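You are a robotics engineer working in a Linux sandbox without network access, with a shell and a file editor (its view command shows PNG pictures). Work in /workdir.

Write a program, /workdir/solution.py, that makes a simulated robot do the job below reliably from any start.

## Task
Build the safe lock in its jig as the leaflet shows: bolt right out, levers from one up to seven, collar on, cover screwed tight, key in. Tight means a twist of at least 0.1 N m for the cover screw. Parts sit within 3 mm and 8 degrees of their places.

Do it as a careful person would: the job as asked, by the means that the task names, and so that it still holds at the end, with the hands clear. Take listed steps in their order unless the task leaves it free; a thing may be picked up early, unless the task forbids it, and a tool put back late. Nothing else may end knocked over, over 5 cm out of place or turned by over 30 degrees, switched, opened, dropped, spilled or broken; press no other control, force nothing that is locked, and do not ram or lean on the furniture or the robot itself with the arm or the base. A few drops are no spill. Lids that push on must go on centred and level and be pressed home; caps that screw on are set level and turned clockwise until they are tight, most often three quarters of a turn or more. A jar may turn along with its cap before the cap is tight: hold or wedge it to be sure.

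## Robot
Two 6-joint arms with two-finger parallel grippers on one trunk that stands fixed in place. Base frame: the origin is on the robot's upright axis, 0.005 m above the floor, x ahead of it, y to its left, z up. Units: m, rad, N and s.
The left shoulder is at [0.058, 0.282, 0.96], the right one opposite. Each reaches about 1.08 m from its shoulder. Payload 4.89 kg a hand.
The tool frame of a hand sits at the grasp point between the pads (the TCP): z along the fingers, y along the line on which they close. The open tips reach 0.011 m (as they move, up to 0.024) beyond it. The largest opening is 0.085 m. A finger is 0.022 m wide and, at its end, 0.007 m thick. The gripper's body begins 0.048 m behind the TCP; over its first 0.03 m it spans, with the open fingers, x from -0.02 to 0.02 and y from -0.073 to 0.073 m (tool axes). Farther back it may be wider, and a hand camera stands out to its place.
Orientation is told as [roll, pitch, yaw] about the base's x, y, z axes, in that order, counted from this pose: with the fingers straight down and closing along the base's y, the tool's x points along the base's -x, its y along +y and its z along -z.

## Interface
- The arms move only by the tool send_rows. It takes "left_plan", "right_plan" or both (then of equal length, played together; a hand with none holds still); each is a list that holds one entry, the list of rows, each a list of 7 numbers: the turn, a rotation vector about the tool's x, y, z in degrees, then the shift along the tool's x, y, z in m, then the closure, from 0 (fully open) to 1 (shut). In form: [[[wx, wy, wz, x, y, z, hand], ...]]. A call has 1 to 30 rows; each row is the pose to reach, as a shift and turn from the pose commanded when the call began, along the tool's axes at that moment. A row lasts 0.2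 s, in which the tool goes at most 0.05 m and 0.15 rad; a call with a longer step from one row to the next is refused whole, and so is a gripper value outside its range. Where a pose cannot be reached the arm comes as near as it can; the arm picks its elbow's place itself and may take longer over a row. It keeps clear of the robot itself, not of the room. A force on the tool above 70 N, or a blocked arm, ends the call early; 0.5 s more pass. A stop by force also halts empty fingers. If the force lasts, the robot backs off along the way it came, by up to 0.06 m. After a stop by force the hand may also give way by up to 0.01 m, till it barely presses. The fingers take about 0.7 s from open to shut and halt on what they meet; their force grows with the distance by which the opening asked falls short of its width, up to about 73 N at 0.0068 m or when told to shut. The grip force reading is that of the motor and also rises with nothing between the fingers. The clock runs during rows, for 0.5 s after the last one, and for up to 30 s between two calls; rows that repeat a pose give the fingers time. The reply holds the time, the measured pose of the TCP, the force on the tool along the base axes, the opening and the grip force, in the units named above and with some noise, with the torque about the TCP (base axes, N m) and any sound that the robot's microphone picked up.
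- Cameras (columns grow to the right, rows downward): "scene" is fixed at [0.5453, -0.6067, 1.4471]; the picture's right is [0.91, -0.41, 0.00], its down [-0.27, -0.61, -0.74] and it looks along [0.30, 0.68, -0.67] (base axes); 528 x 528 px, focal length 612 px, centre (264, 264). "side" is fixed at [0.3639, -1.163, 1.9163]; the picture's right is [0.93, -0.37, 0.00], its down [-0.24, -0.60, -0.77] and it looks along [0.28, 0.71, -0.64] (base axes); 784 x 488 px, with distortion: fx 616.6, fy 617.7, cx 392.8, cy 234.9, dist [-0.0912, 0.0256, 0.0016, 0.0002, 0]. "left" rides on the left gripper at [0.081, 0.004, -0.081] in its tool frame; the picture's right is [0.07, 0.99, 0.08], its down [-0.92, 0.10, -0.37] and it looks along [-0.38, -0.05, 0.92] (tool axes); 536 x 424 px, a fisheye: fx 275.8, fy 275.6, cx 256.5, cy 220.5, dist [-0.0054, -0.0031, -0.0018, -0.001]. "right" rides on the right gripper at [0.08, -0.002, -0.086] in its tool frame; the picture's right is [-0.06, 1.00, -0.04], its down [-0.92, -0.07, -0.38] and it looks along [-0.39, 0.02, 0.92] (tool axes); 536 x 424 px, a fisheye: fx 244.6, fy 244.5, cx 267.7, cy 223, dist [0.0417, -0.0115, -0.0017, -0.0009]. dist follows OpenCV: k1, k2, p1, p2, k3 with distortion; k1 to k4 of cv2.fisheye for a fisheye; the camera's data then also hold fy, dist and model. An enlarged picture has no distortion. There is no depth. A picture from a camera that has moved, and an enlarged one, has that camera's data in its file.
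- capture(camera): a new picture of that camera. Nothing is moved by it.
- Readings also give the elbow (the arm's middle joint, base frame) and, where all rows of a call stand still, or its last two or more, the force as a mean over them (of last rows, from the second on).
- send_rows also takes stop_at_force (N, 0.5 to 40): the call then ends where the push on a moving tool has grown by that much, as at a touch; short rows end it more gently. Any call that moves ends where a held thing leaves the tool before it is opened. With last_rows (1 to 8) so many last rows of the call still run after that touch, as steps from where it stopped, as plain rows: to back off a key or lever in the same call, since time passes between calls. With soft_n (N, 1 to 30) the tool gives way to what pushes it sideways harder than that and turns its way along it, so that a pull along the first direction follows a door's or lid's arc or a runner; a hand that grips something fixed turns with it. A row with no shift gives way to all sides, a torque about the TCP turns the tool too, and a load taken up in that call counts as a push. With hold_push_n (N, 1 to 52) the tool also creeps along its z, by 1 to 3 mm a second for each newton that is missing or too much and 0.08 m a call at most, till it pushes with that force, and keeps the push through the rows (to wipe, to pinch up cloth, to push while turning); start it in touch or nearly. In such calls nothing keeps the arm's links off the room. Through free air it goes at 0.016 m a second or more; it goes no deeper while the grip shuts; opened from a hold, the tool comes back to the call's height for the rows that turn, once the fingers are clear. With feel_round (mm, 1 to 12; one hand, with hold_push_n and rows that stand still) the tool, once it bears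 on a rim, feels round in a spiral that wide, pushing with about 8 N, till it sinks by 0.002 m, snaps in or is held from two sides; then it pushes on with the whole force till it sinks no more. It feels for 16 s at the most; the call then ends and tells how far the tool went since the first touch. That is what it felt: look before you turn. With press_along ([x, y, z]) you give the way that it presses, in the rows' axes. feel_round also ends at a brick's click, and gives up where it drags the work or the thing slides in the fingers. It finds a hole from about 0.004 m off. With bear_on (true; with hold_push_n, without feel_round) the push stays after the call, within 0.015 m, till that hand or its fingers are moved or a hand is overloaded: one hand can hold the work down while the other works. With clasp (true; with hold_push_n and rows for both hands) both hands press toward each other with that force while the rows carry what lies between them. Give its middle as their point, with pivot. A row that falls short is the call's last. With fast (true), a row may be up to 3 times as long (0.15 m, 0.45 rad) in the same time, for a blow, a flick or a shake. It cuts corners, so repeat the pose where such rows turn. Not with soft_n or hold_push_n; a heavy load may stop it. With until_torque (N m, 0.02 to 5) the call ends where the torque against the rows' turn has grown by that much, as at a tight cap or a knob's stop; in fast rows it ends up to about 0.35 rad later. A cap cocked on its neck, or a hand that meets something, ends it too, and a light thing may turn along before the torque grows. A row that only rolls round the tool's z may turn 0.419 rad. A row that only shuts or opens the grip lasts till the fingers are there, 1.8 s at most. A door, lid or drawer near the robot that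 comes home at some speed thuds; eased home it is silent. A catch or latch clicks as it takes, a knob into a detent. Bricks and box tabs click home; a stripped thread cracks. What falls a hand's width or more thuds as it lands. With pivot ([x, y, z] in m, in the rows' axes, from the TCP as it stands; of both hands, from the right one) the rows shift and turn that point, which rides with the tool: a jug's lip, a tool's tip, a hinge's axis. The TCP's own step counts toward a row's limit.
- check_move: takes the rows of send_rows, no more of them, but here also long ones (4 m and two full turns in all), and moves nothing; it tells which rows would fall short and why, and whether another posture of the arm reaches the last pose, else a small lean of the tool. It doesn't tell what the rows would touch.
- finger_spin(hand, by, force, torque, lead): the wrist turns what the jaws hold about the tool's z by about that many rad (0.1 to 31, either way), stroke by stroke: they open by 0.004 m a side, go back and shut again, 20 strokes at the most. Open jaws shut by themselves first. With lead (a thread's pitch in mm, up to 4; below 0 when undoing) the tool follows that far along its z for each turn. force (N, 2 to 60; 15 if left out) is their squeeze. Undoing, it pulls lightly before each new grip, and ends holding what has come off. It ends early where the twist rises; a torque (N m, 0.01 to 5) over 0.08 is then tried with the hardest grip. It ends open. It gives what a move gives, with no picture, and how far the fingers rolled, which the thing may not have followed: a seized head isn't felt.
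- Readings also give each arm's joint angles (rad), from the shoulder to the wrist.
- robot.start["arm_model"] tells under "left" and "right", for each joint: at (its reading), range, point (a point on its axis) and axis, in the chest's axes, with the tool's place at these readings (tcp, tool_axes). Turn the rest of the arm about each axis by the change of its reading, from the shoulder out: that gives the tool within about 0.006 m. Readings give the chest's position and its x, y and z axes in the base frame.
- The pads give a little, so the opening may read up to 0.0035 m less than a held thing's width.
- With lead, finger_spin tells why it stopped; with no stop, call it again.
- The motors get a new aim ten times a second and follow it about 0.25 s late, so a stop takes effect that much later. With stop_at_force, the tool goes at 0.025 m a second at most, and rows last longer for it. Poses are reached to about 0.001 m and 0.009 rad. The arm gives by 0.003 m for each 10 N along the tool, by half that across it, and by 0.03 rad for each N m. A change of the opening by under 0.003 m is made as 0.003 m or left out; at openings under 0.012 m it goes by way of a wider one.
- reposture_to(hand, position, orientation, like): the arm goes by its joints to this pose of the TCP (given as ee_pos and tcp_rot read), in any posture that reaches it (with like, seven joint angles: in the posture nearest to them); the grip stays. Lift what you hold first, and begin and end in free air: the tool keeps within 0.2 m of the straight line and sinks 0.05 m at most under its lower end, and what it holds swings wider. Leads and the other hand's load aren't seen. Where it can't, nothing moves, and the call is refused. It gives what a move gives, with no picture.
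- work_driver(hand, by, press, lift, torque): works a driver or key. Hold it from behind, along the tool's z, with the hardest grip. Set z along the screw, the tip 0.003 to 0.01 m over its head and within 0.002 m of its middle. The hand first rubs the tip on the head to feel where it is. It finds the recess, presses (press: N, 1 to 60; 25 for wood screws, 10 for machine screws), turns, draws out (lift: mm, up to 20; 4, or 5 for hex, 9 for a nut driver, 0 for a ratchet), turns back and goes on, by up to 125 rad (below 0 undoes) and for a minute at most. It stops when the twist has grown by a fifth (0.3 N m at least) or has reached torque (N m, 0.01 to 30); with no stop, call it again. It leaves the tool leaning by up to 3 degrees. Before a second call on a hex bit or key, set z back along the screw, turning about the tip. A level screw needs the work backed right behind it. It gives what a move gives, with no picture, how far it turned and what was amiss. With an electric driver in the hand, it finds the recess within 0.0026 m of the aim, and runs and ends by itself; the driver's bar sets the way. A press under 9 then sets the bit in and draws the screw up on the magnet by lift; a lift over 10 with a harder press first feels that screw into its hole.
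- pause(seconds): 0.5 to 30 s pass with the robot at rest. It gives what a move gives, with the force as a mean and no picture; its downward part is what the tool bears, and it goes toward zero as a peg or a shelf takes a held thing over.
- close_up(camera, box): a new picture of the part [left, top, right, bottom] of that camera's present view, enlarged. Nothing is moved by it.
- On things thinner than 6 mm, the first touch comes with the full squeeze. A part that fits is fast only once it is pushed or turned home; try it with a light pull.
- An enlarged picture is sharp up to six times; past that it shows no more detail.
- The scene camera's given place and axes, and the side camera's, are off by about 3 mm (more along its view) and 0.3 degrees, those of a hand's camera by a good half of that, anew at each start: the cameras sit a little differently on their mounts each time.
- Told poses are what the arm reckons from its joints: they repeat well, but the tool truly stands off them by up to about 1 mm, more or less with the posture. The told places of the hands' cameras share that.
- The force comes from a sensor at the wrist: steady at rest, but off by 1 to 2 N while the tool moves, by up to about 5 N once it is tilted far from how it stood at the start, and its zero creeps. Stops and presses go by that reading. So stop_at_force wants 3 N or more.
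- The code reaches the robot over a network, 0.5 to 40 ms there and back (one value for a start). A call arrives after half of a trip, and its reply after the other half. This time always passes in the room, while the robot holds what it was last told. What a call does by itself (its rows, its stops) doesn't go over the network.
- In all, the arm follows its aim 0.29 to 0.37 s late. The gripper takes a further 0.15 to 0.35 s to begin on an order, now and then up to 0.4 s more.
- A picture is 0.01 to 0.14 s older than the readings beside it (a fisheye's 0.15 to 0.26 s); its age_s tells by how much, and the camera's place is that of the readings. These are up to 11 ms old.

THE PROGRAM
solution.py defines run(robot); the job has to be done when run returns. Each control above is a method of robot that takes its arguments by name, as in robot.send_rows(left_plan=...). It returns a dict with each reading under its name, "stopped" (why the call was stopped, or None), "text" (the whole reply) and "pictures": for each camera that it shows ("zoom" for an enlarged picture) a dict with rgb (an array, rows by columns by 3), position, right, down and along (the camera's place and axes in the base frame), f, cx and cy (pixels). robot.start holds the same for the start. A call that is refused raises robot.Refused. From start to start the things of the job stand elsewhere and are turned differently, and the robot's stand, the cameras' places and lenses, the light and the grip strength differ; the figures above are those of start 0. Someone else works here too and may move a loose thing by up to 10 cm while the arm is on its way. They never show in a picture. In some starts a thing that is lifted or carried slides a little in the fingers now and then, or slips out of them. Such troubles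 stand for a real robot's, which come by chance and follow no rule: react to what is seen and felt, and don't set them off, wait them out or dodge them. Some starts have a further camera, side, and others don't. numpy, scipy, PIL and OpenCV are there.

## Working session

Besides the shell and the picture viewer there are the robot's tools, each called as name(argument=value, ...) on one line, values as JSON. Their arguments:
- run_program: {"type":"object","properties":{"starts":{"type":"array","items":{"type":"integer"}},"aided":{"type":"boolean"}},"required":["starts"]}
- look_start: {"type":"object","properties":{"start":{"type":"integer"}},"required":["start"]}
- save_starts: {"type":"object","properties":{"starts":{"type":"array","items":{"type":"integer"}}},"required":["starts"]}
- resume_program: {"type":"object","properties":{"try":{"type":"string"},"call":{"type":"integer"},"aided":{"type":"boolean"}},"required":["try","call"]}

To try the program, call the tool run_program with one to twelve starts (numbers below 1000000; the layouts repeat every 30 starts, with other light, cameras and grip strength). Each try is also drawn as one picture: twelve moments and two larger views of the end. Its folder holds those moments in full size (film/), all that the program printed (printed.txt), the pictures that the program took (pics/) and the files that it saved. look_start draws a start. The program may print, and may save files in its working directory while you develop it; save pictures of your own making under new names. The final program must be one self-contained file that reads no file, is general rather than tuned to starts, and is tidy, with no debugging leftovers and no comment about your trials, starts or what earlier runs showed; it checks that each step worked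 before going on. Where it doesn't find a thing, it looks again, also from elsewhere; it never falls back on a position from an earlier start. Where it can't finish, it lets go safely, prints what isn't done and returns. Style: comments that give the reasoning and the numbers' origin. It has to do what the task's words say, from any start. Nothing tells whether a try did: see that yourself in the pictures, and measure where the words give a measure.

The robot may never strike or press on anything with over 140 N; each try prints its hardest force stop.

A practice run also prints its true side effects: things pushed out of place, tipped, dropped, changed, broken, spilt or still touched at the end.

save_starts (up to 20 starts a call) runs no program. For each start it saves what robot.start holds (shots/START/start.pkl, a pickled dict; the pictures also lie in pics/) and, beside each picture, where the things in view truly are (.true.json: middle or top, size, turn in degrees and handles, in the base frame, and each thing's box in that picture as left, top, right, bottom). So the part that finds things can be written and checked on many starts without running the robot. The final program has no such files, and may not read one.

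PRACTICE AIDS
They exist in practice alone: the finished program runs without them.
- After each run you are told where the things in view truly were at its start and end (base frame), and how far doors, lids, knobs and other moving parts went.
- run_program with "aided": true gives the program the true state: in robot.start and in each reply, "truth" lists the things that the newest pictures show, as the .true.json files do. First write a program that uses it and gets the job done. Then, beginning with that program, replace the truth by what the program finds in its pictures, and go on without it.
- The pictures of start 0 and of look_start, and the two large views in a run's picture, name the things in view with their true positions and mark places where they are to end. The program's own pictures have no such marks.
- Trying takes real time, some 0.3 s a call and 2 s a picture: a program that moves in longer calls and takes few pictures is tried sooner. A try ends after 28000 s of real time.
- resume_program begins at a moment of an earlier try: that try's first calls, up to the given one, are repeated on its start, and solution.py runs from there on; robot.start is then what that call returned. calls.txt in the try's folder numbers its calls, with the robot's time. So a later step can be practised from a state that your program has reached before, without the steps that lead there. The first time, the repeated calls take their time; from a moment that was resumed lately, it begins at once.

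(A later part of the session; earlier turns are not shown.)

```bash
cd /workdir && cat src/d_view.py src/e_arm.py src/f_find.py
```

```text
# ---------------------------------------------------------------- pictures

GAMMA = 2.2


class View:
    """A picture with its camera. `hiders` are the (shape, pose) pairs that block its sight."""

    def __init__(self, picture, mount_error=np.eye(4), hiders=()):
        self.lens = picture
        self.told = shift(*picture["position"])
        axes = np.column_stack([picture["right"], picture["down"], picture["along"]])
        self.told[:3, :3] = Rotation.from_matrix(axes).as_matrix()
        self.pose = self.told @ mount_error
        self.hiders = list(hiders)
        self.memo = {}  # results of search(), which like things share
        self.image = cv2.GaussianBlur(np.asarray(picture["rgb"], np.float32), (0, 0), 0.7)
        self.size = np.array(self.image.shape[1::-1])
        self.explained = np.zeros(self.image.shape[:2], np.uint8)  # where known things have their edges
        # Most of a picture is plain, so the median step between pixels measures its grain.
        self.grain = max(0.7, float(np.median(norm(self.image[::3, 2:] - self.image[::3, :-2], axis=2))) / 2)

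    def through_lens(self, points):
        """Pixels of points given in the camera's frame (the lens models of OpenCV)."""
        lens = self.lens
        x, y, z = points[..., 0], points[..., 1], points[..., 2]
        if lens.get("model") == "fisheye":
            r = np.hypot(x, y) + 1e-12
            angle = np.minimum(np.arctan2(r, z), 1.5)
            gain = angle * np.polyval([*lens["dist"][::-1], 1], angle ** 2) / r
            u, v = x * gain, y * gain
        else:
            u, v = x / np.maximum(z, 1e-4), y / np.maximum(z, 1e-4)
            if lens.get("model") == "radial":
                k1, k2, p1, p2, k3 = lens["dist"]
                r2 = np.minimum(u * u + v * v, 1.5)
                gain = np.polyval([k3, k2, k1, 1], r2)
                u, v = (u * gain + 2 * p1 * u * v + p2 * (r2 + 2 * u * u),
                        v * gain + 2 * p2 * u * v + p1 * (r2 + 2 * v * v))
        return np.stack([lens["f"] * u + lens["cx"], lens.get("fy", lens["f"]) * v + lens["cy"]], axis=-1)

    def pixels(self, points):
        return self.through_lens(apply(inv(self.pose), points))

    def frames(self, pixels, border=3):
        inside = np.all((pixels >= border) & (pixels <= self.size - 1 - border), axis=-1)
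        if self.lens.get("model") == "fisheye":  # its picture is a disc as wide as the frame
            inside &= norm(pixels - (self.lens["cx"], self.lens["cy"]), axis=-1) < 0.98 * self.lens["f"]
        return inside

    def shows(self, points, hiders=()):
        """Which points are in the picture and not behind something known."""
        seen = self.frames(self.pixels(points))
        for shape, pose in [*self.hiders, *hiders]:
            back = inv(pose)
            seen[seen] = ~shape.hides(apply(back, points[seen]), apply(back, place_of(self.pose)), 0.0)
        return seen

    def colours(self, pixels):
        pixels = np.asarray(pixels, np.float32)
        table = pixels.reshape(len(pixels), -1, 2)
        return cv2.remap(self.image, table, None, cv2.INTER_CUBIC,
                         borderMode=cv2.BORDER_REPLICATE).reshape(*pixels.shape[:-1], 3)

    def edges_of(self, shape, pose, hiders=()):
        """A shape's edges in this picture: its points, their pixels and the edges' normals there."""
        points, tangents = shape.edges_from(apply(inv(pose), place_of(self.pose)))
        seen = self.shows(apply(pose, points), hiders)
        points, tangents = points[seen], tangents[seen]
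        pixels = self.pixels(apply(pose, points))
        along = self.pixels(apply(pose, points + 1e-4 * tangents)) - pixels
        along /= norm(along, axis=1)[:, None] + 1e-12
        return points, pixels, along[:, ::-1] * (1, -1)

    def explain(self, scene):
        """Mark the edges of known (shape, pose) pairs, so that they are not taken for those of another thing."""
        self.memo.clear()
        for shape, pose in scene:
            _, pixels, normals = self.edges_of(shape, pose, [(s, raised(p, -MM)) for s, p in scene if p is not pose])
            reach = 1.3 * MM * self.lens["f"] / apart(pose, self.pose)[0]
            for pixel, along in zip(pixels, reach * normals[:, ::-1] * (1, -1)):
                cv2.line(self.explained, *np.rint([pixel - along, pixel + along]).astype(int), 1, int(1.5 * reach) + 1)

    def is_unexplained(self, pixels):
        cells = np.clip(np.rint(pixels).astype(int), 0, self.size - 1)
        return self.explained[cells[..., 1], cells[..., 0]] == 0

    def evidence_for(self, shape, pose, hiders):
        """The share of a shape's edges that are there in the picture.

        Edges that are hidden, or that something known explains, count half as much against it as missing ones.
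        """
        _, pixels, normals = self.edges_of(shape, pose, hiders)
        telling = self.is_unexplained(pixels)
        if telling.sum() < 8:
            return 0.0
        offsets, weights = self.steps_across(pixels[telling], normals[telling], 2)
        met = np.minimum(1, 1.5 * (weights * (abs(offsets) < 1.1)).max(axis=1))
        whole = shape.edges_from(apply(inv(pose), place_of(self.pose)))[0]
        return 2 * met.sum() / (len(met) + len(whole))

    def steps_across(self, pixels, normals, reach):
        """The four strongest colour steps along each normal: their offsets (px) and weights (0 to 1)."""
        offsets = np.arange(-reach - 1.5, reach + 2, 0.5)
        sideways = normals[:, ::-1] * (1, -1)
        lines = pixels[:, None] + offsets[:, None] * normals[:, None]
        profile = np.mean([self.colours(lines + k * sideways[:, None]) for k in (-2, -1, 0, 1, 2)], axis=0)
        here = norm(profile[:, 4:-1] - profile[:, 1:-4], axis=2) / 1.5 / self.grain
        # A lens blurs light, not pixel values: only with the gamma undone does an edge lie where it is steepest.
        light = (np.maximum(profile, 0) / 255) ** GAMMA
        slope = norm(light[:, 3:] - light[:, :-3], axis=2)
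        before, middle, after = slope[:, :-2], slope[:, 1:-1], slope[:, 2:]
        peak = (middle > before) & (middle >= after) & (here > 1.8)
        summit = 0.25 * (after - before) / np.maximum(2 * middle - before - after, 1e-9)
        where = offsets[1:-4] + 0.75 + np.where(peak, summit, 0)
        weight = np.where(peak, here ** 2 / (here ** 2 + 3.0 ** 2), 0)
        # Sharpening leaves a faint echo on both sides of a strong edge.
        weight *= here > 0.3 * cv2.dilate(here, np.ones((1, 13), np.uint8))
        best = np.argsort(-weight, axis=1)[:, :4]
        return np.take_along_axis(where, best, 1), np.take_along_axis(weight, best, 1)


def adjust(shape, views, pose_of, spread, reach, hiders=()):
    """Least-squares fit of a shape's edges to those in the pictures.

    pose_of(x) gives the shape's pose for the unknowns x, which are expected within `spread` of 0.
    Edges are looked for within `reach` (m), then ever nearer.
    Returns x and the share of the edge points that have an edge in the picture.
    """
    spread = np.asarray(spread, float)
    x = np.zeros(len(spread))
    support = 0.0
    for stage in (1.0, 0.5, 0.25, 0.0):
        slopes, offsets, weights, widths = [], [], [], []
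        pose = pose_of(x)
        for view in views:
            points, pixels, normals = view.edges_of(shape, pose, hiders)
            if len(points) < 8:
                continue
            per_metre = view.lens["f"] / norm(apply(pose, points.mean(axis=0)) - place_of(view.pose))
            width = max(0.6, shape.exactness * per_metre, 0.4 * stage * reach * per_metre)
            offset, weight = view.steps_across(pixels, normals, np.ceil(2.5 * width))
            columns = []
            for step in np.diag(spread * 1e-3):
                change = view.pixels(apply(pose_of(x + step), points)) - pixels
                columns.append(np.sum(change * normals, axis=1) * 1e3)
            slopes.append(np.transpose(columns))
            offsets.append(offset)
            weights.append(weight)
            widths.append(np.full(len(points), width))
        if not slopes:
            return x, 0.0
        slopes, offsets, weights, widths = map(np.concatenate, (slopes, offsets, weights, widths))
        rows = np.arange(len(slopes))
        step = np.zeros(len(x))
        for narrowing in (1.4, 1.4, 1.2, 1.0, 1.0, 0.8, 0.8) if stage else (1.0,) * 4:
            misses = offsets - (slopes @ step)[:, None]
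            belief = weights * np.exp(-0.5 * (misses / (narrowing * widths[:, None])) ** 2)
            choice = belief.argmax(axis=1)
            # Neighbouring points err alike, so that four of them count as one.
            trust = belief[rows, choice] / widths ** 2 / 4
            step = np.linalg.solve(slopes.T @ (slopes * trust[:, None]) + np.eye(len(x)),
                                   slopes.T @ (trust * offsets[rows, choice]) - x / spread)
        x = x + step * spread
        near = np.abs(offsets - (slopes @ step)[:, None]) < 1.7 * widths[:, None]
        support = float(np.mean(np.minimum(1, 1.5 * (weights * near).max(axis=1))))
    return x, support


# ---------------------------------------------------------------- the arms

DOWN = np.diag([-1.0, 1.0, -1.0, 1.0])  # the tool's axes at roll = pitch = yaw = 0
WIDEST = 0.085


def tip_depth(opening):
    """How far the fingertips lie beyond the TCP: they swing on 57 mm links, from 11 to 24 mm."""
    return np.sqrt(0.057 ** 2 - (opening / 2 - 0.0065) ** 2) - 0.0331


def tool_pose(place, yaw=0.0, lean=(0.0, 0.0)):
    """Fingers down, turned by yaw, then leant about the base's x and y."""
    return shift(*place) @ turn(*lean) @ turn(z=yaw) @ DOWN


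def lean_of(pose):
    axis = np.array([pose[1, 2], -pose[0, 2]])
    return axis * np.arccos(np.clip(-pose[2, 2], -1, 1)) / max(norm(axis), 1e-9)


class Arm:
    """One arm with its gripper and camera. Poses are those of the TCP in the base frame."""

    def __init__(self, robot, side):
        self.robot = robot
        self.side = side
        self.mount_error = np.eye(4)
        self.read(robot.start)
        self.aim = self.pose
        self.opening = self.width
        self.load = None  # the thing in the fingers
        self.case = None  # the case's pose as this arm reckons it
        self.lens = robot.start["pictures"][side]
        self.mount = inv(self.pose) @ View(self.lens).told

        model = robot.start["arm_model"][side]
        joints, pitch_axis = np.array(model["point"]), np.array(model["axis"][1])
        self.shoulder = joints[0] + robot.start["chest position"]
        self.span = sum(norm(np.cross(joints[b] - joints[a], pitch_axis)) for a, b in ((1, 3), (3, 4)))
        self.sideways = (joints[6] - joints[0]) @ pitch_axis
        self.wrist_link = norm(np.cross(joints[6] - joints[5], model["axis"][6]))
        self.hand_length = abs((model["tcp"] - joints[5]) @ model["axis"][6])
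        self.roll_limit = model["range"][6][1]

    def read(self, reply):
        self.reply = reply
        self.pose = shift(*reply[self.side + "_ee_pos"])
        self.pose[:3, :3] = Rotation.from_euler("xyz", reply[self.side + "_tcp_rot"]).as_matrix()
        self.pose = self.pose @ DOWN
        self.width = reply[self.side + "_gripper_width"]
        self.force = np.array(reply.get(self.side + "_mean force", reply[self.side + "_contact_force"]))
        self.torque = np.array(reply[self.side + "_torque"])

    def posture(self, pose):
        """For a pose: the reach left over (m), the last joint's roll, and the arm's heading."""
        wrist = place_of(pose) - self.hand_length * pose[:3, 2] - self.shoulder
        heading = np.arctan2(wrist[1], wrist[0]) - np.arcsin(np.clip(self.sideways / norm(wrist[:2]), -1, 1))
        pitch_axis = np.array([-np.sin(heading), np.cos(heading), 0])
        link = np.cross(pose[:3, 2], pitch_axis)
        link /= norm(link)
        spare = self.span - norm(np.cross(wrist - self.wrist_link * link, pitch_axis))
        return spare, np.arctan2(-pose[:3, 1] @ link, -pose[:3, 0] @ link), heading

    def reaches(self, pose, spare=0.008):
        """True if the elbow stays a little bent and the last joint off its stop."""
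        left, roll, _ = self.posture(pose)
        return left > spare and abs(roll) < self.roll_limit - 5 * spare

    def unwound_yaw(self, pose):
        """The pose's yaw, counted as the last joint has to go, which cannot pass its stop."""
        _, roll, heading = self.posture(pose)
        yaw = yaw_of(turn(*-lean_of(pose)) @ pose @ DOWN)
        return roll + heading + wrap(yaw - roll - heading)

    def line(self, start, end, step=0.04, angle=0.135):
        """Poses on the straight way, no farther apart than a row may go."""
        a, b = (np.r_[place_of(p), self.unwound_yaw(p), lean_of(p)] for p in (start, end))
        swing = abs(b[3] - a[3]) + norm(b[4:] - a[4:])
        count = max(1, int(np.ceil(max(norm(b[:3] - a[:3]) / step, swing / angle))))
        return [tool_pose(v[:3], v[3], v[4:]) for v in np.linspace(a, b, count + 1)[1:]]

    def follow(self, poses, rest=0, **options):
        """Send poses as rows, the last one `rest` more times. Returns why it stopped early, or None."""
        poses = list(poses) + [poses[-1]] * rest
        closure = float(np.clip(1 - self.opening / WIDEST, 0, 1))
        start = self.aim
        for first in range(0, len(poses), 30):
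            batch = poses[first:first + 30]
            steps = [inv(self.aim) @ pose for pose in batch]
            rows = [[*(rotvec_of(s) / DEG).tolist(), *place_of(s).tolist(), closure] for s in steps]
            self.read(self.robot.send_rows(**{self.side + "_plan": [rows]}, **options))
            stopped = self.reply["stopped"]
            if stopped:
                self.resume_from(self.aim, batch)
            else:
                self.aim = batch[-1]
            if self.load and ("left the tool" in (stopped or "") or self.is_empty()):
                raise Slipped
            if stopped:
                return stopped
        self.trim_aim(*apart(start, self.aim))
        return None

    def is_empty(self):
        """Empty fingers come within a millimetre of the opening asked."""
        return self.width < self.opening + 1.5 * MM

    def resume_from(self, start, poses):
        """After a stop the robot's aim lies on the rows' way, as far along as the tool got, or at the tool."""
        if "measured one" in self.reply["stopped"]:
            self.aim = self.pose
            return
        way = [start] + [p for a, b in zip((start, *poses), poses) for p in self.line(a, b, 0.1 * MM, 0.005)]
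        self.aim = min(way, key=lambda p: norm(((p - self.pose) * (0.1, 0.1, 0.1, 1))))
        self.trim_aim(0, 0)

    def trim_aim(self, travelled, turned):
        """Rows count from the robot's aim, which it does not tell, so it is tracked here.

        The tool lands up to half a millimetre off its aim, at random, and ignores very small
        steps. So the tracked aim only leans toward the measured pose, and only after real moves.
        """
        distance, angle = apart(self.aim, self.pose)
        if norm(self.force) > 6 or norm(self.torque) > 0.4:
            return  # the arm is giving way to a load
        if distance > 3 * MM or angle > 0.025:
            self.aim = self.pose
            return
        error = inv(self.aim) @ self.pose
        self.aim = self.aim @ nudge(np.r_[0.3 * (travelled > 0.035) * place_of(error),
                                          0.25 * (turned > 0.03) * rotvec_of(error)])

    def move(self, *poses, step=0.04, rest=0, **options):
        path = [p for start, end in zip((self.aim, *poses), poses) for p in self.line(start, end, step)]
        return self.follow(path, rest, **options)

    def arc(self, start, spot, angle, sink=0.0):
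        """Rows from a pose, clockwise about the vertical through a spot, sinking on the way."""
        return [shift(*spot) @ shift(z=-sink * t) @ turn(z=-angle * t) @ shift(*-spot) @ start
                for t in np.linspace(0, 1, int(abs(angle) / 0.135) + 2)]

    def align(self, pose, points, tolerance=0.45 * MM):
        """Go to a nearby pose so exactly that the given points of the tool frame are within tolerance."""
        wanted = apply(pose, points)
        for sign in (1, -1, 1.5, -1.5):
            miss = apply(self.pose, points) - wanted
            if norm(miss[:, :2], axis=1).max() < tolerance and abs(miss[:, 2]).max() < 2 * MM:
                return
            # A small detour makes the arm take up a correction that it would otherwise ignore.
            self.move(raised(pose, 2 * MM) @ nudge(sign * np.array([MM, MM, 0, 0, 0, 0.025])), pose, step=0.01, rest=1)

    def feel(self, pose, force=4.0, step=1.2 * MM):
        """Go slowly, and stop at a touch: short rows keep the push small until the stop takes effect."""
        return self.move(pose, step=step, stop_at_force=force)

    def touch_down(self, pose):
        """Feel down toward a pose, and end bearing lightly on what is met. True if something was."""
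        free = self.force[2]
        if not self.feel(pose):
            return False
        for _ in range(4):  # the stop has backed the hand off by a millimetre or two
            self.move(raised(self.aim, -0.9 * MM), rest=2)
            dbg('    touch z %.2f F %.1f' % (self.pose[2, 3] / MM, self.force[2] - free))
            if self.force[2] - free > 2.0:
                break
        return True

    def grip(self, opening):
        self.opening = opening
        return self.follow([self.aim], rest=2)

    def camera_at(self, pose):
        view = View(self.lens)
        view.pose = pose @ self.mount @ self.mount_error
        return view

    def look(self, points=None):
        """A picture from the hand; enlarged on the given points, if any."""
        if points is None:
            picture = self.robot.capture(camera=self.side)["pictures"][self.side]
        else:
            camera = self.camera_at(self.pose)
            pixels = np.clip(camera.pixels(points), 30, camera.size - 30)
            middle = (pixels.min(axis=0) + pixels.max(axis=0)) / 2
            half = np.maximum(pixels.max(axis=0) - middle, 28)  # a smaller box shows no more detail
            box = [int(v) for v in (*(middle - half), *(middle + half))]
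            picture = self.robot.close_up(camera=self.side, box=box)["pictures"]["zoom"]
        return View(picture, self.mount_error, [(hand_shape(self.width, 1.0), self.pose)])


# ---------------------------------------------------------------- finding things in pictures

def refine(shape, pose, view, spread, reach=2.5 * MM, hiders=(), axes=np.eye(4), more_views=()):
    """The best pose near the given one, and its support. spread: three shifts and three turns, in axes."""
    centre = axes.copy()
    centre[:3, 3] = apply(pose, shape.points.mean(axis=0))
    from_centre = inv(centre) @ pose
    x, support = adjust(shape, [view, *more_views], lambda x: centre @ nudge(x) @ from_centre, spread, reach, hiders)
    return centre @ nudge(x) @ from_centre, support


def best_fit(shape, guesses, view, spread, enough=2.0, **options):
    """Refine the guesses in turn, until one has enough support."""
    best = None, -1.0
    for guess in guesses:
        fit = refine(shape, guess, view, spread, **options)
        if fit[1] > best[1] + 0.02:  # between equal fits the earlier guess is the likelier
            best = fit
        if best[1] > enough:
            break
    return best


def spread_of(sideways, height, tilt, yaw):
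    """How far a pose may be off, from mm and degrees."""
    return np.array([sideways * MM, sideways * MM, height * MM, tilt * DEG, tilt * DEG, yaw * DEG])


def edge_directions(view, grid, height):
    """The picture seen from above on a level plane, as edge strength times exp(2i * edge direction)."""
    pixels = view.pixels(np.dstack([grid, np.full(grid.shape[:2], height)]))
    top_view = cv2.GaussianBlur(view.colours(pixels), (0, 0), 0.7)
    along_x, along_y = np.gradient(top_view, axis=(0, 1))
    slope = along_y - 1j * along_x
    faint = (1.2 * view.grain + 0.025 * top_view.mean(axis=2)) ** 2  # grain of the sensor and of the wood
    field = (slope ** 2).sum(axis=2) / ((abs(slope) ** 2).sum(axis=2) + 3 * faint)
    return field * view.frames(pixels) * view.is_unexplained(pixels)


def search(shape, lying, view, middle, half, yaws, count, cell):
    """Likely poses of a shape that lies as in `lying`, but shifted and turned anywhere in a square."""
    centre = apply(lying, shape.points.mean(axis=0))
    lying = shift(*-centre[:2]) @ lying
    points, tangents = shape.edges_from(apply(inv(lying), (0.001, 0.002, centre[2] + 2)))
    points, tangents = apply(lying, points), tangents @ lying[:3, :3].T
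    level = np.flatnonzero(abs(tangents[:, 2]) < 0.9)
    level = level[::len(level) // 160 + 1]
    points, directions = points[level], np.arctan2(tangents[level, 1], tangents[level, 0])

    # Edges at different heights are looked up in top views of their own, which undoes the parallax.
    size, rim = int(2 * half / cell), int(shape.radius / cell) + 2
    ticks = (np.arange(size + 2 * rim) - rim) * cell - half
    grid = np.dstack(np.meshgrid(middle[0] + ticks, middle[1] + ticks, indexing="ij"))
    layers = np.round(points[:, 2] / (3 * cell)).astype(int)
    agreement = view.memo.setdefault((*middle[:2], size, rim, cell), {})  # in percent, for 12 directions
    for layer in set(layers) - set(agreement):
        field = edge_directions(view, grid, 3 * cell * layer)
        agreement[layer] = [(100 * field * np.exp(-2j * np.pi * k / 12)).real.astype(np.int16) for k in range(12)]

    best, best_yaw = np.zeros((size, size), np.int16), np.zeros((size, size))
    for yaw in yaws:
        cells = np.round(apply(turn(z=yaw), points)[:, :2] / cell).astype(int) + rim
        bins = np.round((directions + yaw) * 12 / np.pi).astype(int) % 12
        score = np.zeros_like(best)
        for (i, j), layer, k in zip(cells.tolist(), layers.tolist(), bins.tolist()):
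            score += agreement[layer][k][i:i + size, j:j + size]
        best_yaw[score > best] = yaw
        best = np.maximum(best, score)

    found, gap = [], max(3, rim // 3)
    for _ in range(count):
        i, j = np.unravel_index(best.argmax(), best.shape)
        pose = shift(*grid[i + rim, j + rim]) @ turn(z=best_yaw[i, j]) @ lying
        found.append((best[i, j] / 100 / len(points), pose))
        best[max(0, i - gap):i + gap, max(0, j - gap):j + gap] = 0
    return found


class Mark:
    """A numbered mark whose middle lies at a pose: its digit's pattern and contrast, and its ground colour."""

    def __init__(self, view, pose, digit_height):
        across, up = np.meshgrid(np.linspace(-0.52, 0.52, 16), np.linspace(-0.62, 0.62, 20))
        patch = view.colours(view.pixels(apply(pose, np.dstack([across, up, 0 * up]) * digit_height)))
        ground = np.median(np.r_[patch[:, 0], patch[:, -1]], axis=0)
        pattern = cv2.GaussianBlur(norm(patch - ground, axis=2), (0, 0), 0.8).ravel()
        self.pattern, self.contrast = direction(pattern - pattern.mean()), pattern.std()
        self.ground = np.log(np.maximum(ground, 0) + 20)

    def tint_mismatch(self, other):
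        tint = self.ground - other.ground
        return norm(tint - 0.8 * tint.mean())

    def mismatch(self, other):
        """About 0 for the same digit on the same colour. Colour counts little, as paints and exposures differ."""
        return 1 - self.pattern @ other.pattern + 0.15 * self.tint_mismatch(other)


def measure_belly(view, pose, scale):
    """How far a lever's belly stands out (mm): where the brass ends, going outwards."""
    bellies = np.arange(-1, 7.5, 0.1)
    x, y = np.meshgrid(np.linspace(27, 42, 20), -LEVER_SIDE - bellies)
    profile = view.colours(view.pixels(apply(pose, np.dstack([x, y, 0 * x + LEVER]) * scale * MM))).mean(axis=1)
    slope = norm(np.gradient(profile, axis=0), axis=1)
    peaks = np.flatnonzero((slope >= np.roll(slope, 1)) & (slope >= np.roll(slope, -1)) & (slope >= 0.5 * slope.max()))
    return float(np.clip(bellies[peaks[0]], 0.2, 7))
```

```bash
cd /workdir && cat src/g_job.py
```

```text
# ---------------------------------------------------------------- things and grips

class Thing:
    """Something on the bench. For a part of the lock, in mm at scale 1:

    seat: its place in the case's frame; mouth: the height there at which it begins to go in;
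    fits: the points of its own frame that have to meet their counterparts.
    """

    def __init__(self, name, shape, seat=(0, 0, 0), mouth=0.0, fits=((0, 0, 0),)):
        self.name = name
        self.kind = name.split()[0]
        self.shape = shape
        self.seat = shift(*np.multiply(seat, shape.unit))
        self.entry = (mouth - seat[2]) * shape.unit
        self.fits = np.multiply(fits, shape.unit)
        self.round = self.kind in ("collar", "screw")
        self.proud = 5.5 * MM * (self.kind == "screw")  # a screw stands this high until it is turned
        self.belly = None
        self.pose = None  # where it was last seen
        self.known = False  # whether it is believed to be there still
        self.astray = False  # whether it may lie anyhow and anywhere, as after a fall
        self.home = None  # where it was first taken from
        self.in_hand = None  # its pose in the tool frame while it is held
        self.width = None  # between the pads, while it is held
        self.seated = False
        self.tight = False

    def middle(self, pose=None):
        return apply(self.pose if pose is None else pose, self.shape.points.mean(axis=0))

    def heights(self, pose=None):
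        return apply(self.pose if pose is None else pose, self.shape.points)[:, 2]

    def surround(self, margin):
        """Points that enclose it with a margin, to aim a close-up at."""
        points = apply(self.pose, self.shape.points[::5])
        return np.concatenate([points + margin * axis for axis in np.r_[np.eye(3), -np.eye(3)]])


class Grip:
    """A way to take a part: the tool's pose in the part's frame, and the width between the pads.

    The pads close on `point`, and their lowest corner lies at that point's height; from there the hand
    may probe down for the surface that the part lies on. With twist or offset it comes down a little
    askew or aside, and the closing fingers move the part. The z of `axes` is the part's way up as it lies.
    A pinch serves only to move the part.
    """

    def __init__(self, point, yaw, width, gap, pitch=0.0, roll=0.0, twist=0.0, offset=0.0, cost=0.0,
                 probe=0.0, axes=np.eye(4), pinch=False):
        self.point, self.yaw, self.width, self.pitch, self.roll = point, yaw, width, pitch, roll
        self.twist, self.offset, self.probe, self.axes, self.pinch = twist, offset, probe, axes, pinch
        self.opening = round(np.clip(width + 2 * (gap + abs(offset) + 0.011 * abs(twist)), 0.0125, WIDEST), 3)
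        self.cost = cost + 3 * abs(pitch) + 20 * abs(roll) + 12 * abs(twist) + 0.25 * abs(offset) / MM

    def tool(self):
        corner = 0.007 * abs(np.sin(self.pitch)) + 0.004 * (1 - np.cos(self.pitch)) + 0.02 * abs(np.sin(self.roll))
        return (shift(*self.point) @ self.axes @ tool_pose((0, 0, corner), self.yaw) @ turn(y=self.pitch)
                @ turn(x=self.roll) @ shift(z=-tip_depth(self.width)))

    def approach(self, pose):
        askew = shift(*self.point) @ turn(z=self.twist) @ shift(*-self.point)
        return pose @ askew @ self.tool @ shift(y=self.offset)


def grips_for(part):
    """The ways to take a part that leave room for the fingers when it is put in."""
    unit = part.shape.unit
    pitches = np.array([0, 8, -8, 16, -16, 24, -24, 30, -30]) * DEG  # leaning extends the arm's reach
    twists = np.array([0, 5, -5, 10, -10]) * DEG  # for yaws at which the last joint meets its stop
    if part.kind == "bolt":  # by the end of its head, which stays outside the case; the camera sees the slot
        return [Grip(np.array([96 * unit + 0.012, 0, 3 * MM]), 0.0, 26.9 * unit, gap * MM, pitch, 0, twist, cost=-gap / 4)
                for pitch in pitches for twist in twists for gap in (5, 2.5)]
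    if part.kind == "cover":  # by the escutcheon, over the centre of mass
        return [Grip(np.array([0, 0, COVER * unit + 1.5 * MM]), yaw, 21 * unit, 5 * MM, pitch, 0, twist, cost=cost)
                for pitch in pitches for twist in twists for yaw, cost in ((90 * DEG, 0), (-90 * DEG, 4))]
    if part.kind == "key":  # by the faces of its bow; the camera sees the bit
        return [Grip(np.array([0, 0, 63.5 * unit]), yaw, 3.8 * unit, 6 * MM, pitch, 0, twist, cost=cost)
                for pitch in pitches for twist in twists for yaw, cost in ((90 * DEG, 0), (-90 * DEG, 4))]
    if part.kind == "driver":  # from as far behind as the bench allows, with the camera on top to see the tip
        return [Grip(apply(turn(z=roll), (-depth * MM, 0, 69 * unit)), np.pi, 33.5 * unit, gap * MM, pitch,
                     cost=8 * (1 - pitch) + 6 * abs(roll) - (depth + gap) / 4, axes=turn(z=roll) @ turn(y=90 * DEG))
                for pitch, roll in itertools.product(np.array([60, 52, 44]) * DEG, np.arange(-18, 19, 3) * DEG)
                for depth in (11, 8) for gap in (5, 3)]
    if part.round:  # by the rim of the collar, or of a screw's head
        width, lows = (10.2, [(SCREW - HEAD - 2, 0)]) if part.kind == "screw" else (15.4, [(-2.5, 0), (1.2, 3)])
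        return [Grip(np.array([0, 0, low * unit]), yaw, width * unit, 3.5 * MM, pitch, cost=shallow, probe=shallow * MM)
                for pitch in pitches for yaw in np.arange(0, 360, 15) * DEG for low, shallow in lows]
    grips = []  # a lever: by its edges, across the belly or beside the pivot hole
    for x, cost in ((30, 0), (37, 0.3), (44, 0.8), (6, 0.8), (0, 1.3)):
        belly = part.belly if x > 20 else 0
        for (low, shallow), gap, offset, pitch, roll in itertools.product(
                ((-3, 0), (1.2, 4)), (3, 1.6), (0, 2, -2, 4, -4), pitches, np.array([0, 5, -5, 10, -10]) * DEG):
            point = np.array([x * unit, -belly / 2 * unit, low * MM - 0.02 * abs(roll) * (1 + bool(shallow))])
            grips.append(Grip(point, np.pi, (2 * LEVER_SIDE + belly) * unit, gap * MM, pitch, roll, 0, offset * MM,
                              cost + 1.5 * shallow + (3 - gap) / 2, shallow * MM))
    return grips


def pinches_for(part):
    """Further ways to lift a part as it lies. The other hand then takes it over, or it is laid down elsewhere."""
    unit = part.shape.unit
    up = part.pose[2, :3]
    x, y, z = np.eye(3)
    level = np.cross(up + 0.01 * x, z)  # across a round shank
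    if part.kind == "lever":  # each site is a point, the line on which the pads close, and the width
        sites = [((0, 0, 1.2), y, 2 * LEVER_SIDE), ((61, 0, 1.2), y, 2 * LEVER_SIDE),
                 ((37, -part.belly / 2, 1.2), y, 2 * LEVER_SIDE + part.belly), ((24.9, 0, 1.2), x, 69.3)]
        sites += [((along, 0, 1.2) + 7.5 * direction(up * (1, 1, 0)), z, LEVER) for along in (0, 25, 50)]
    else:
        sites = {"bolt": [((78, 0, 9.35), y, 26.9), ((78, 0, 9.35), z, 18.7), ((30, 0, 1.2), y, 27)],
                 "cover": [((0, -0.5, 1.2), y, 80.6)],
                 "collar": [((0, 0, 2.1), z, COLLAR)],
                 "screw": [((0, 0, 5 - 7 * norm(level)), level, 5.2)],
                 "driver": [((0, 0, 72) - 6 * up, level, 33.5)],
                 "key": [((0, 0, 40), level, 6.75)]}[part.kind]
    return [Grip(np.multiply(point, unit), yaw, width * unit, gap * MM, pitch * DEG, offset=offset * MM,
                 cost=9 - gap / 2, probe=4 * MM, axes=axes_of(line, up), pinch=True)
            for point, line, width in sites if abs(direction(line) @ up) < 0.8
            for yaw, pitch, gap, offset in itertools.product((0, np.pi), (0, 12, -12, 24, -24), (3, 1.6), (0, 3, -3))]


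# ---------------------------------------------------------------- the job

WORK_SPOT = np.array([0.83, -0.03, 0.74])  # only where to look first: ahead, at the height of a workbench
SEEN = 0.5  # the least support of a fit that counts as having seen the thing


class Bench:
    """What is known of the bench, and moving and looking around over it."""

    def __init__(self, robot):
        self.robot = robot
        self.left, self.right = Arm(robot, "left"), Arm(robot, "right")
        self.arm = None  # the arm at work; the other one waits aside
        self.scale = 1.0
        self.jig = Thing("jig", jig_shape(1.0))
        self.things = [self.jig]
        self.parts = []  # those of the lock, in the order in which they go in
        self.legend = {}

    @property
    def unit(self):
        return self.scale * MM

    @property
    def top(self):
        """The height of the bench."""
        return self.jig.pose[2, 3] + BENCH_Z * self.unit if self.jig.known else WORK_SPOT[2]

    def others(self, part=None):
        return [t for t in self.things if t.known and t is not part and t.in_hand is None]

    def hiders(self, part, pose=None):
        """Whatever may be in front of a part, drawn a little low so that what it lies on hides none of it."""
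        return [(t.shape, raised(t.pose, -1.5 * MM)) for t in self.things if t.known and t is not part
                and t.kind != "tray" and norm(t.middle() - part.middle(pose)) < 0.12]

    # -- moving

    def other(self, arm):
        return self.left if arm is self.right else self.right

    def use(self, arm):
        """Let this arm work, with the other one out of its way."""
        if arm is self.arm:
            return
        self.park(self.other(arm))
        self.arm = arm
        if arm.case is not None:
            self.jig.pose = arm.case
        elif self.jig.known:
            self.calibrate(measure_scale=False)

    def park(self, arm):
        self.travel(tool_pose((0.55, np.sign(arm.shoulder[1]) * 0.5, self.top + 0.25)), arm, rest=0)

    def travel(self, goal, arm=None, rest=2):
        """Up, across and down again, just over whatever stands near the way."""
        arm = arm or self.arm
        outline, radius = hand_shape(0.02).points, 0.09
        if arm.load:
            carried = apply(arm.load.in_hand, arm.load.shape.points)
            outline, radius = np.r_[outline, carried], max(radius, norm(carried[:, :2], axis=1).max() + 0.025)
        level = self.top + (POST_TOP - BENCH_Z) * self.unit
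        way = np.linspace(place_of(arm.aim), place_of(goal), 40)
        for thing in self.things:
            if thing.kind == "key" and thing.pose is None:  # by far the tallest thing
                level = self.top + 0.11
        for thing in self.others():
            if norm((way - thing.middle())[:, :2], axis=1).min() < radius + 0.02:
                level = max(level, thing.heights().max() + 0.012 * (thing.kind == "key"))

        def lack(pose):
            return max(0, level + 0.012 - apply(pose, outline)[:, 2].min())

        ends = [raised(pose, lack(pose)) for pose in (arm.aim, goal)]
        dip = max(lack(pose) for pose in arm.line(*ends))
        distance, angle = apart(arm.aim, goal)
        ends = [raised(pose, dip) for pose in ends if distance > 0.012 or angle > 0.15]
        stopped = arm.move(*ends, goal, step=0.03 if arm.load else 0.045, rest=rest)
        if stopped and "left the tool" in stopped:  # something had clung to the open fingers
            self.travel(goal, arm, rest)
        elif stopped:
            raise Trouble("the arm met something on its way")

    def in_range(self, arm, pose, spare=0.008):
        """True if the arm reaches a pose, and the hand stays in front of the leaflet, 0.16 m behind the case."""
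        ends = [place_of(pose), place_of(pose @ arm.mount)]
        return arm.reaches(pose, spare) and not (self.jig.known and apply(inv(self.jig.pose), ends)[:, 1].max() > 0.13)

    def reachable(self, pose):
        """The pose, drawn toward the shoulder as far as the arm needs."""
        toward = direction((self.arm.shoulder - place_of(pose)) * (1, 1, 0))
        poses = (shift(*distance * toward) @ pose for distance in np.arange(0, 0.4, 0.005))
        return next((nearer for nearer in poses if self.in_range(self.arm, nearer, 0.012)), pose)

    def overlook(self, spot, half, yaw=0.0, slant=0.2, enlarge=True):
        """A picture of a square of the bench, looking toward yaw, from where the fingers hide none of it."""
        arm, height = self.arm, max(1.8 * half, 0.2)
        camera = apply(shift(*spot[:2], self.top) @ turn(z=yaw), (-slant * height, 0, height))
        toward = direction((arm.shoulder - camera) * (1, 1, 0))
        for k in range(12):  # out of reach: stand back and lean
            pose = tool_pose(camera + 0.008 * k * toward, yaw, 2 * DEG * k * np.array([-toward[1], toward[0]]))
            pose = pose @ shift(*-place_of(arm.mount))
            if self.in_range(arm, pose, 0.012):
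                break
        self.travel(self.reachable(pose), rest=0)
        arm.grip(WIDEST)
        corners = np.c_[spot[:2] + circle(0, 0, 2.2 * half), np.full(32, self.top)]
        return arm.look(corners if enlarge else None)

    # -- the jig, and with it the cameras' mounts, the kit's scale and the bench's height

    def find_jig(self):
        ahead, around = np.arange(-111, -68, 3) * DEG, np.arange(0, 360, 3) * DEG
        for step, yaws in (((0, 0), ahead), ((-0.05, -0.15), ahead), ((0, 0.15), around), ((-0.15, 0), around)):
            spot = WORK_SPOT[:2] + step
            view = self.overlook(spot - (0.05, 0), 0.18, enlarge=False)
            # In one picture a larger jig looks like a nearer one, so heights stand in for sizes.
            found = [search(self.jig.shape, shift(z=WORK_SPOT[2] + dz), view, spot, 0.24, yaws, 1, 1.6 * MM)[0]
                     for dz in np.arange(0.012, 0.07, 0.007)]
            guesses = [pose for _, pose in sorted(found, key=lambda f: -f[0])[:3]]
            pose, support = best_fit(self.jig.shape, guesses, view, spread_of(5, 8, 0.2, 3), reach=4 * MM)
            if support > SEEN:
                self.jig.pose, self.jig.known = pose, True
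                return view
        raise Trouble("the jig was not found")

    def size_up_jig(self, first_view):
        """A second picture from much nearer tells size from distance."""
        eye = place_of(first_view.pose)
        view = self.overlook(self.jig.middle(), 0.125)
        fits = []
        for scale in np.arange(0.93, 1.08, 0.01):
            guess = shift(*(scale - 1) * (place_of(self.jig.pose) - eye)) @ self.jig.pose
            pose, support = refine(jig_shape(scale), guess, view, spread_of(3, 4, 0.3, 1), 4 * MM)
            fits.append((support - 20 * apart(pose, guess)[0], scale, pose))
        _, self.scale, self.jig.pose = max(fits, key=lambda fit: fit[0])
        self.jig.shape = jig_shape(self.scale)

    def calibrate(self, measure_scale):
        """Find how the camera truly sits on this hand: the jig must look the same from all sides,
        and lie at the height at which the fingertips feel it."""
        arm, jig = self.arm, self.jig
        views, seen = [], []

        def look_from(pose):
            self.travel(self.reachable(pose))
            view = arm.look(jig.surround(0.004))
            guesses = [shift(*step) @ jig.pose for step in 3 * MM * np.r_[[(0, 0, 0)], np.eye(3), -np.eye(3)]]
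            found, support = best_fit(jig.shape, guesses, view, spread_of(3, 3, 0.4, 0.5), 0.8,
                                      reach=4 * MM, hiders=self.hiders(jig))
            if support > SEEN:
                views.append(view)
                seen.append(found)

        arm.opening = WIDEST
        side = np.sign(arm.shoulder[1])
        for place, yaw in (((0.0, 0.03 * side, 0.19), 0), ((-0.02, 0.02 * side, 0.085), 90 * side),
                           ((-0.02, 0, 0.085), -90 * side), ((-0.02, 0.05 * side, 0.06), 0)):
            look_from(tool_pose(place_of(jig.pose) + place, yaw * DEG))
        if len(views) < 3:
            raise Trouble("the jig could not be seen clearly")

        arm.opening = 0.013
        spot = apply(jig.pose, np.array([-60 * side, -68, PLATE_Z]) * self.unit)
        touch = self.reachable(raised(tool_pose(spot, yaw_of(jig.pose) + 90 * DEG), tip_depth(arm.opening)))
        self.travel(raised(touch, 0.009))
        if not arm.touch_down(raised(touch, -0.01)):
            raise Trouble("the jig was not felt where it was seen")
        rim = arm.pose[2, 3] - tip_depth(arm.width) - PLATE_Z * self.unit
        arm.move(raised(arm.aim, 0.05))

        # Unknowns: the mount's error (6), the case's x, y and yaw, and the scale's error.
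        level = shift(*jig.pose[:2, 3], rim) @ turn(z=yaw_of(jig.pose))
        spread = np.array([2 * MM] * 3 + [0.004] * 3 + [0.01, 0.01, 0.05, 0.02 if measure_scale else 1e-5])
        corners = np.c_[oblong(-60, 60, -70, 40), np.zeros(4)] * self.unit

        def case_of(x):
            return level @ shift(x[6], x[7]) @ turn(z=x[8])

        def misfit(unknowns):
            x = unknowns * spread
            misses = [apply(view.told @ nudge(x), (1 + x[9]) * apply(inv(view.pose) @ found, corners))
                      - apply(case_of(x), (1 + x[9]) * corners) for view, found in zip(views, seen)]
            return np.r_[np.ravel(misses) / (0.4 * MM), unknowns]

        x = least_squares(misfit, np.zeros(10), loss="soft_l1").x * spread
        arm.mount_error, arm.case = nudge(x), case_of(x)
        self.legend[arm] = [Mark(views[-1], seen[-1] @ shift(*np.array([*dot, PLATE_Z]) * self.unit), 8.6 * self.unit)
                            for dot in DOTS]
        if measure_scale:
            self.scale *= 1 + x[9]
            jig.shape = jig_shape(self.scale)
        jig.pose = arm.case
```

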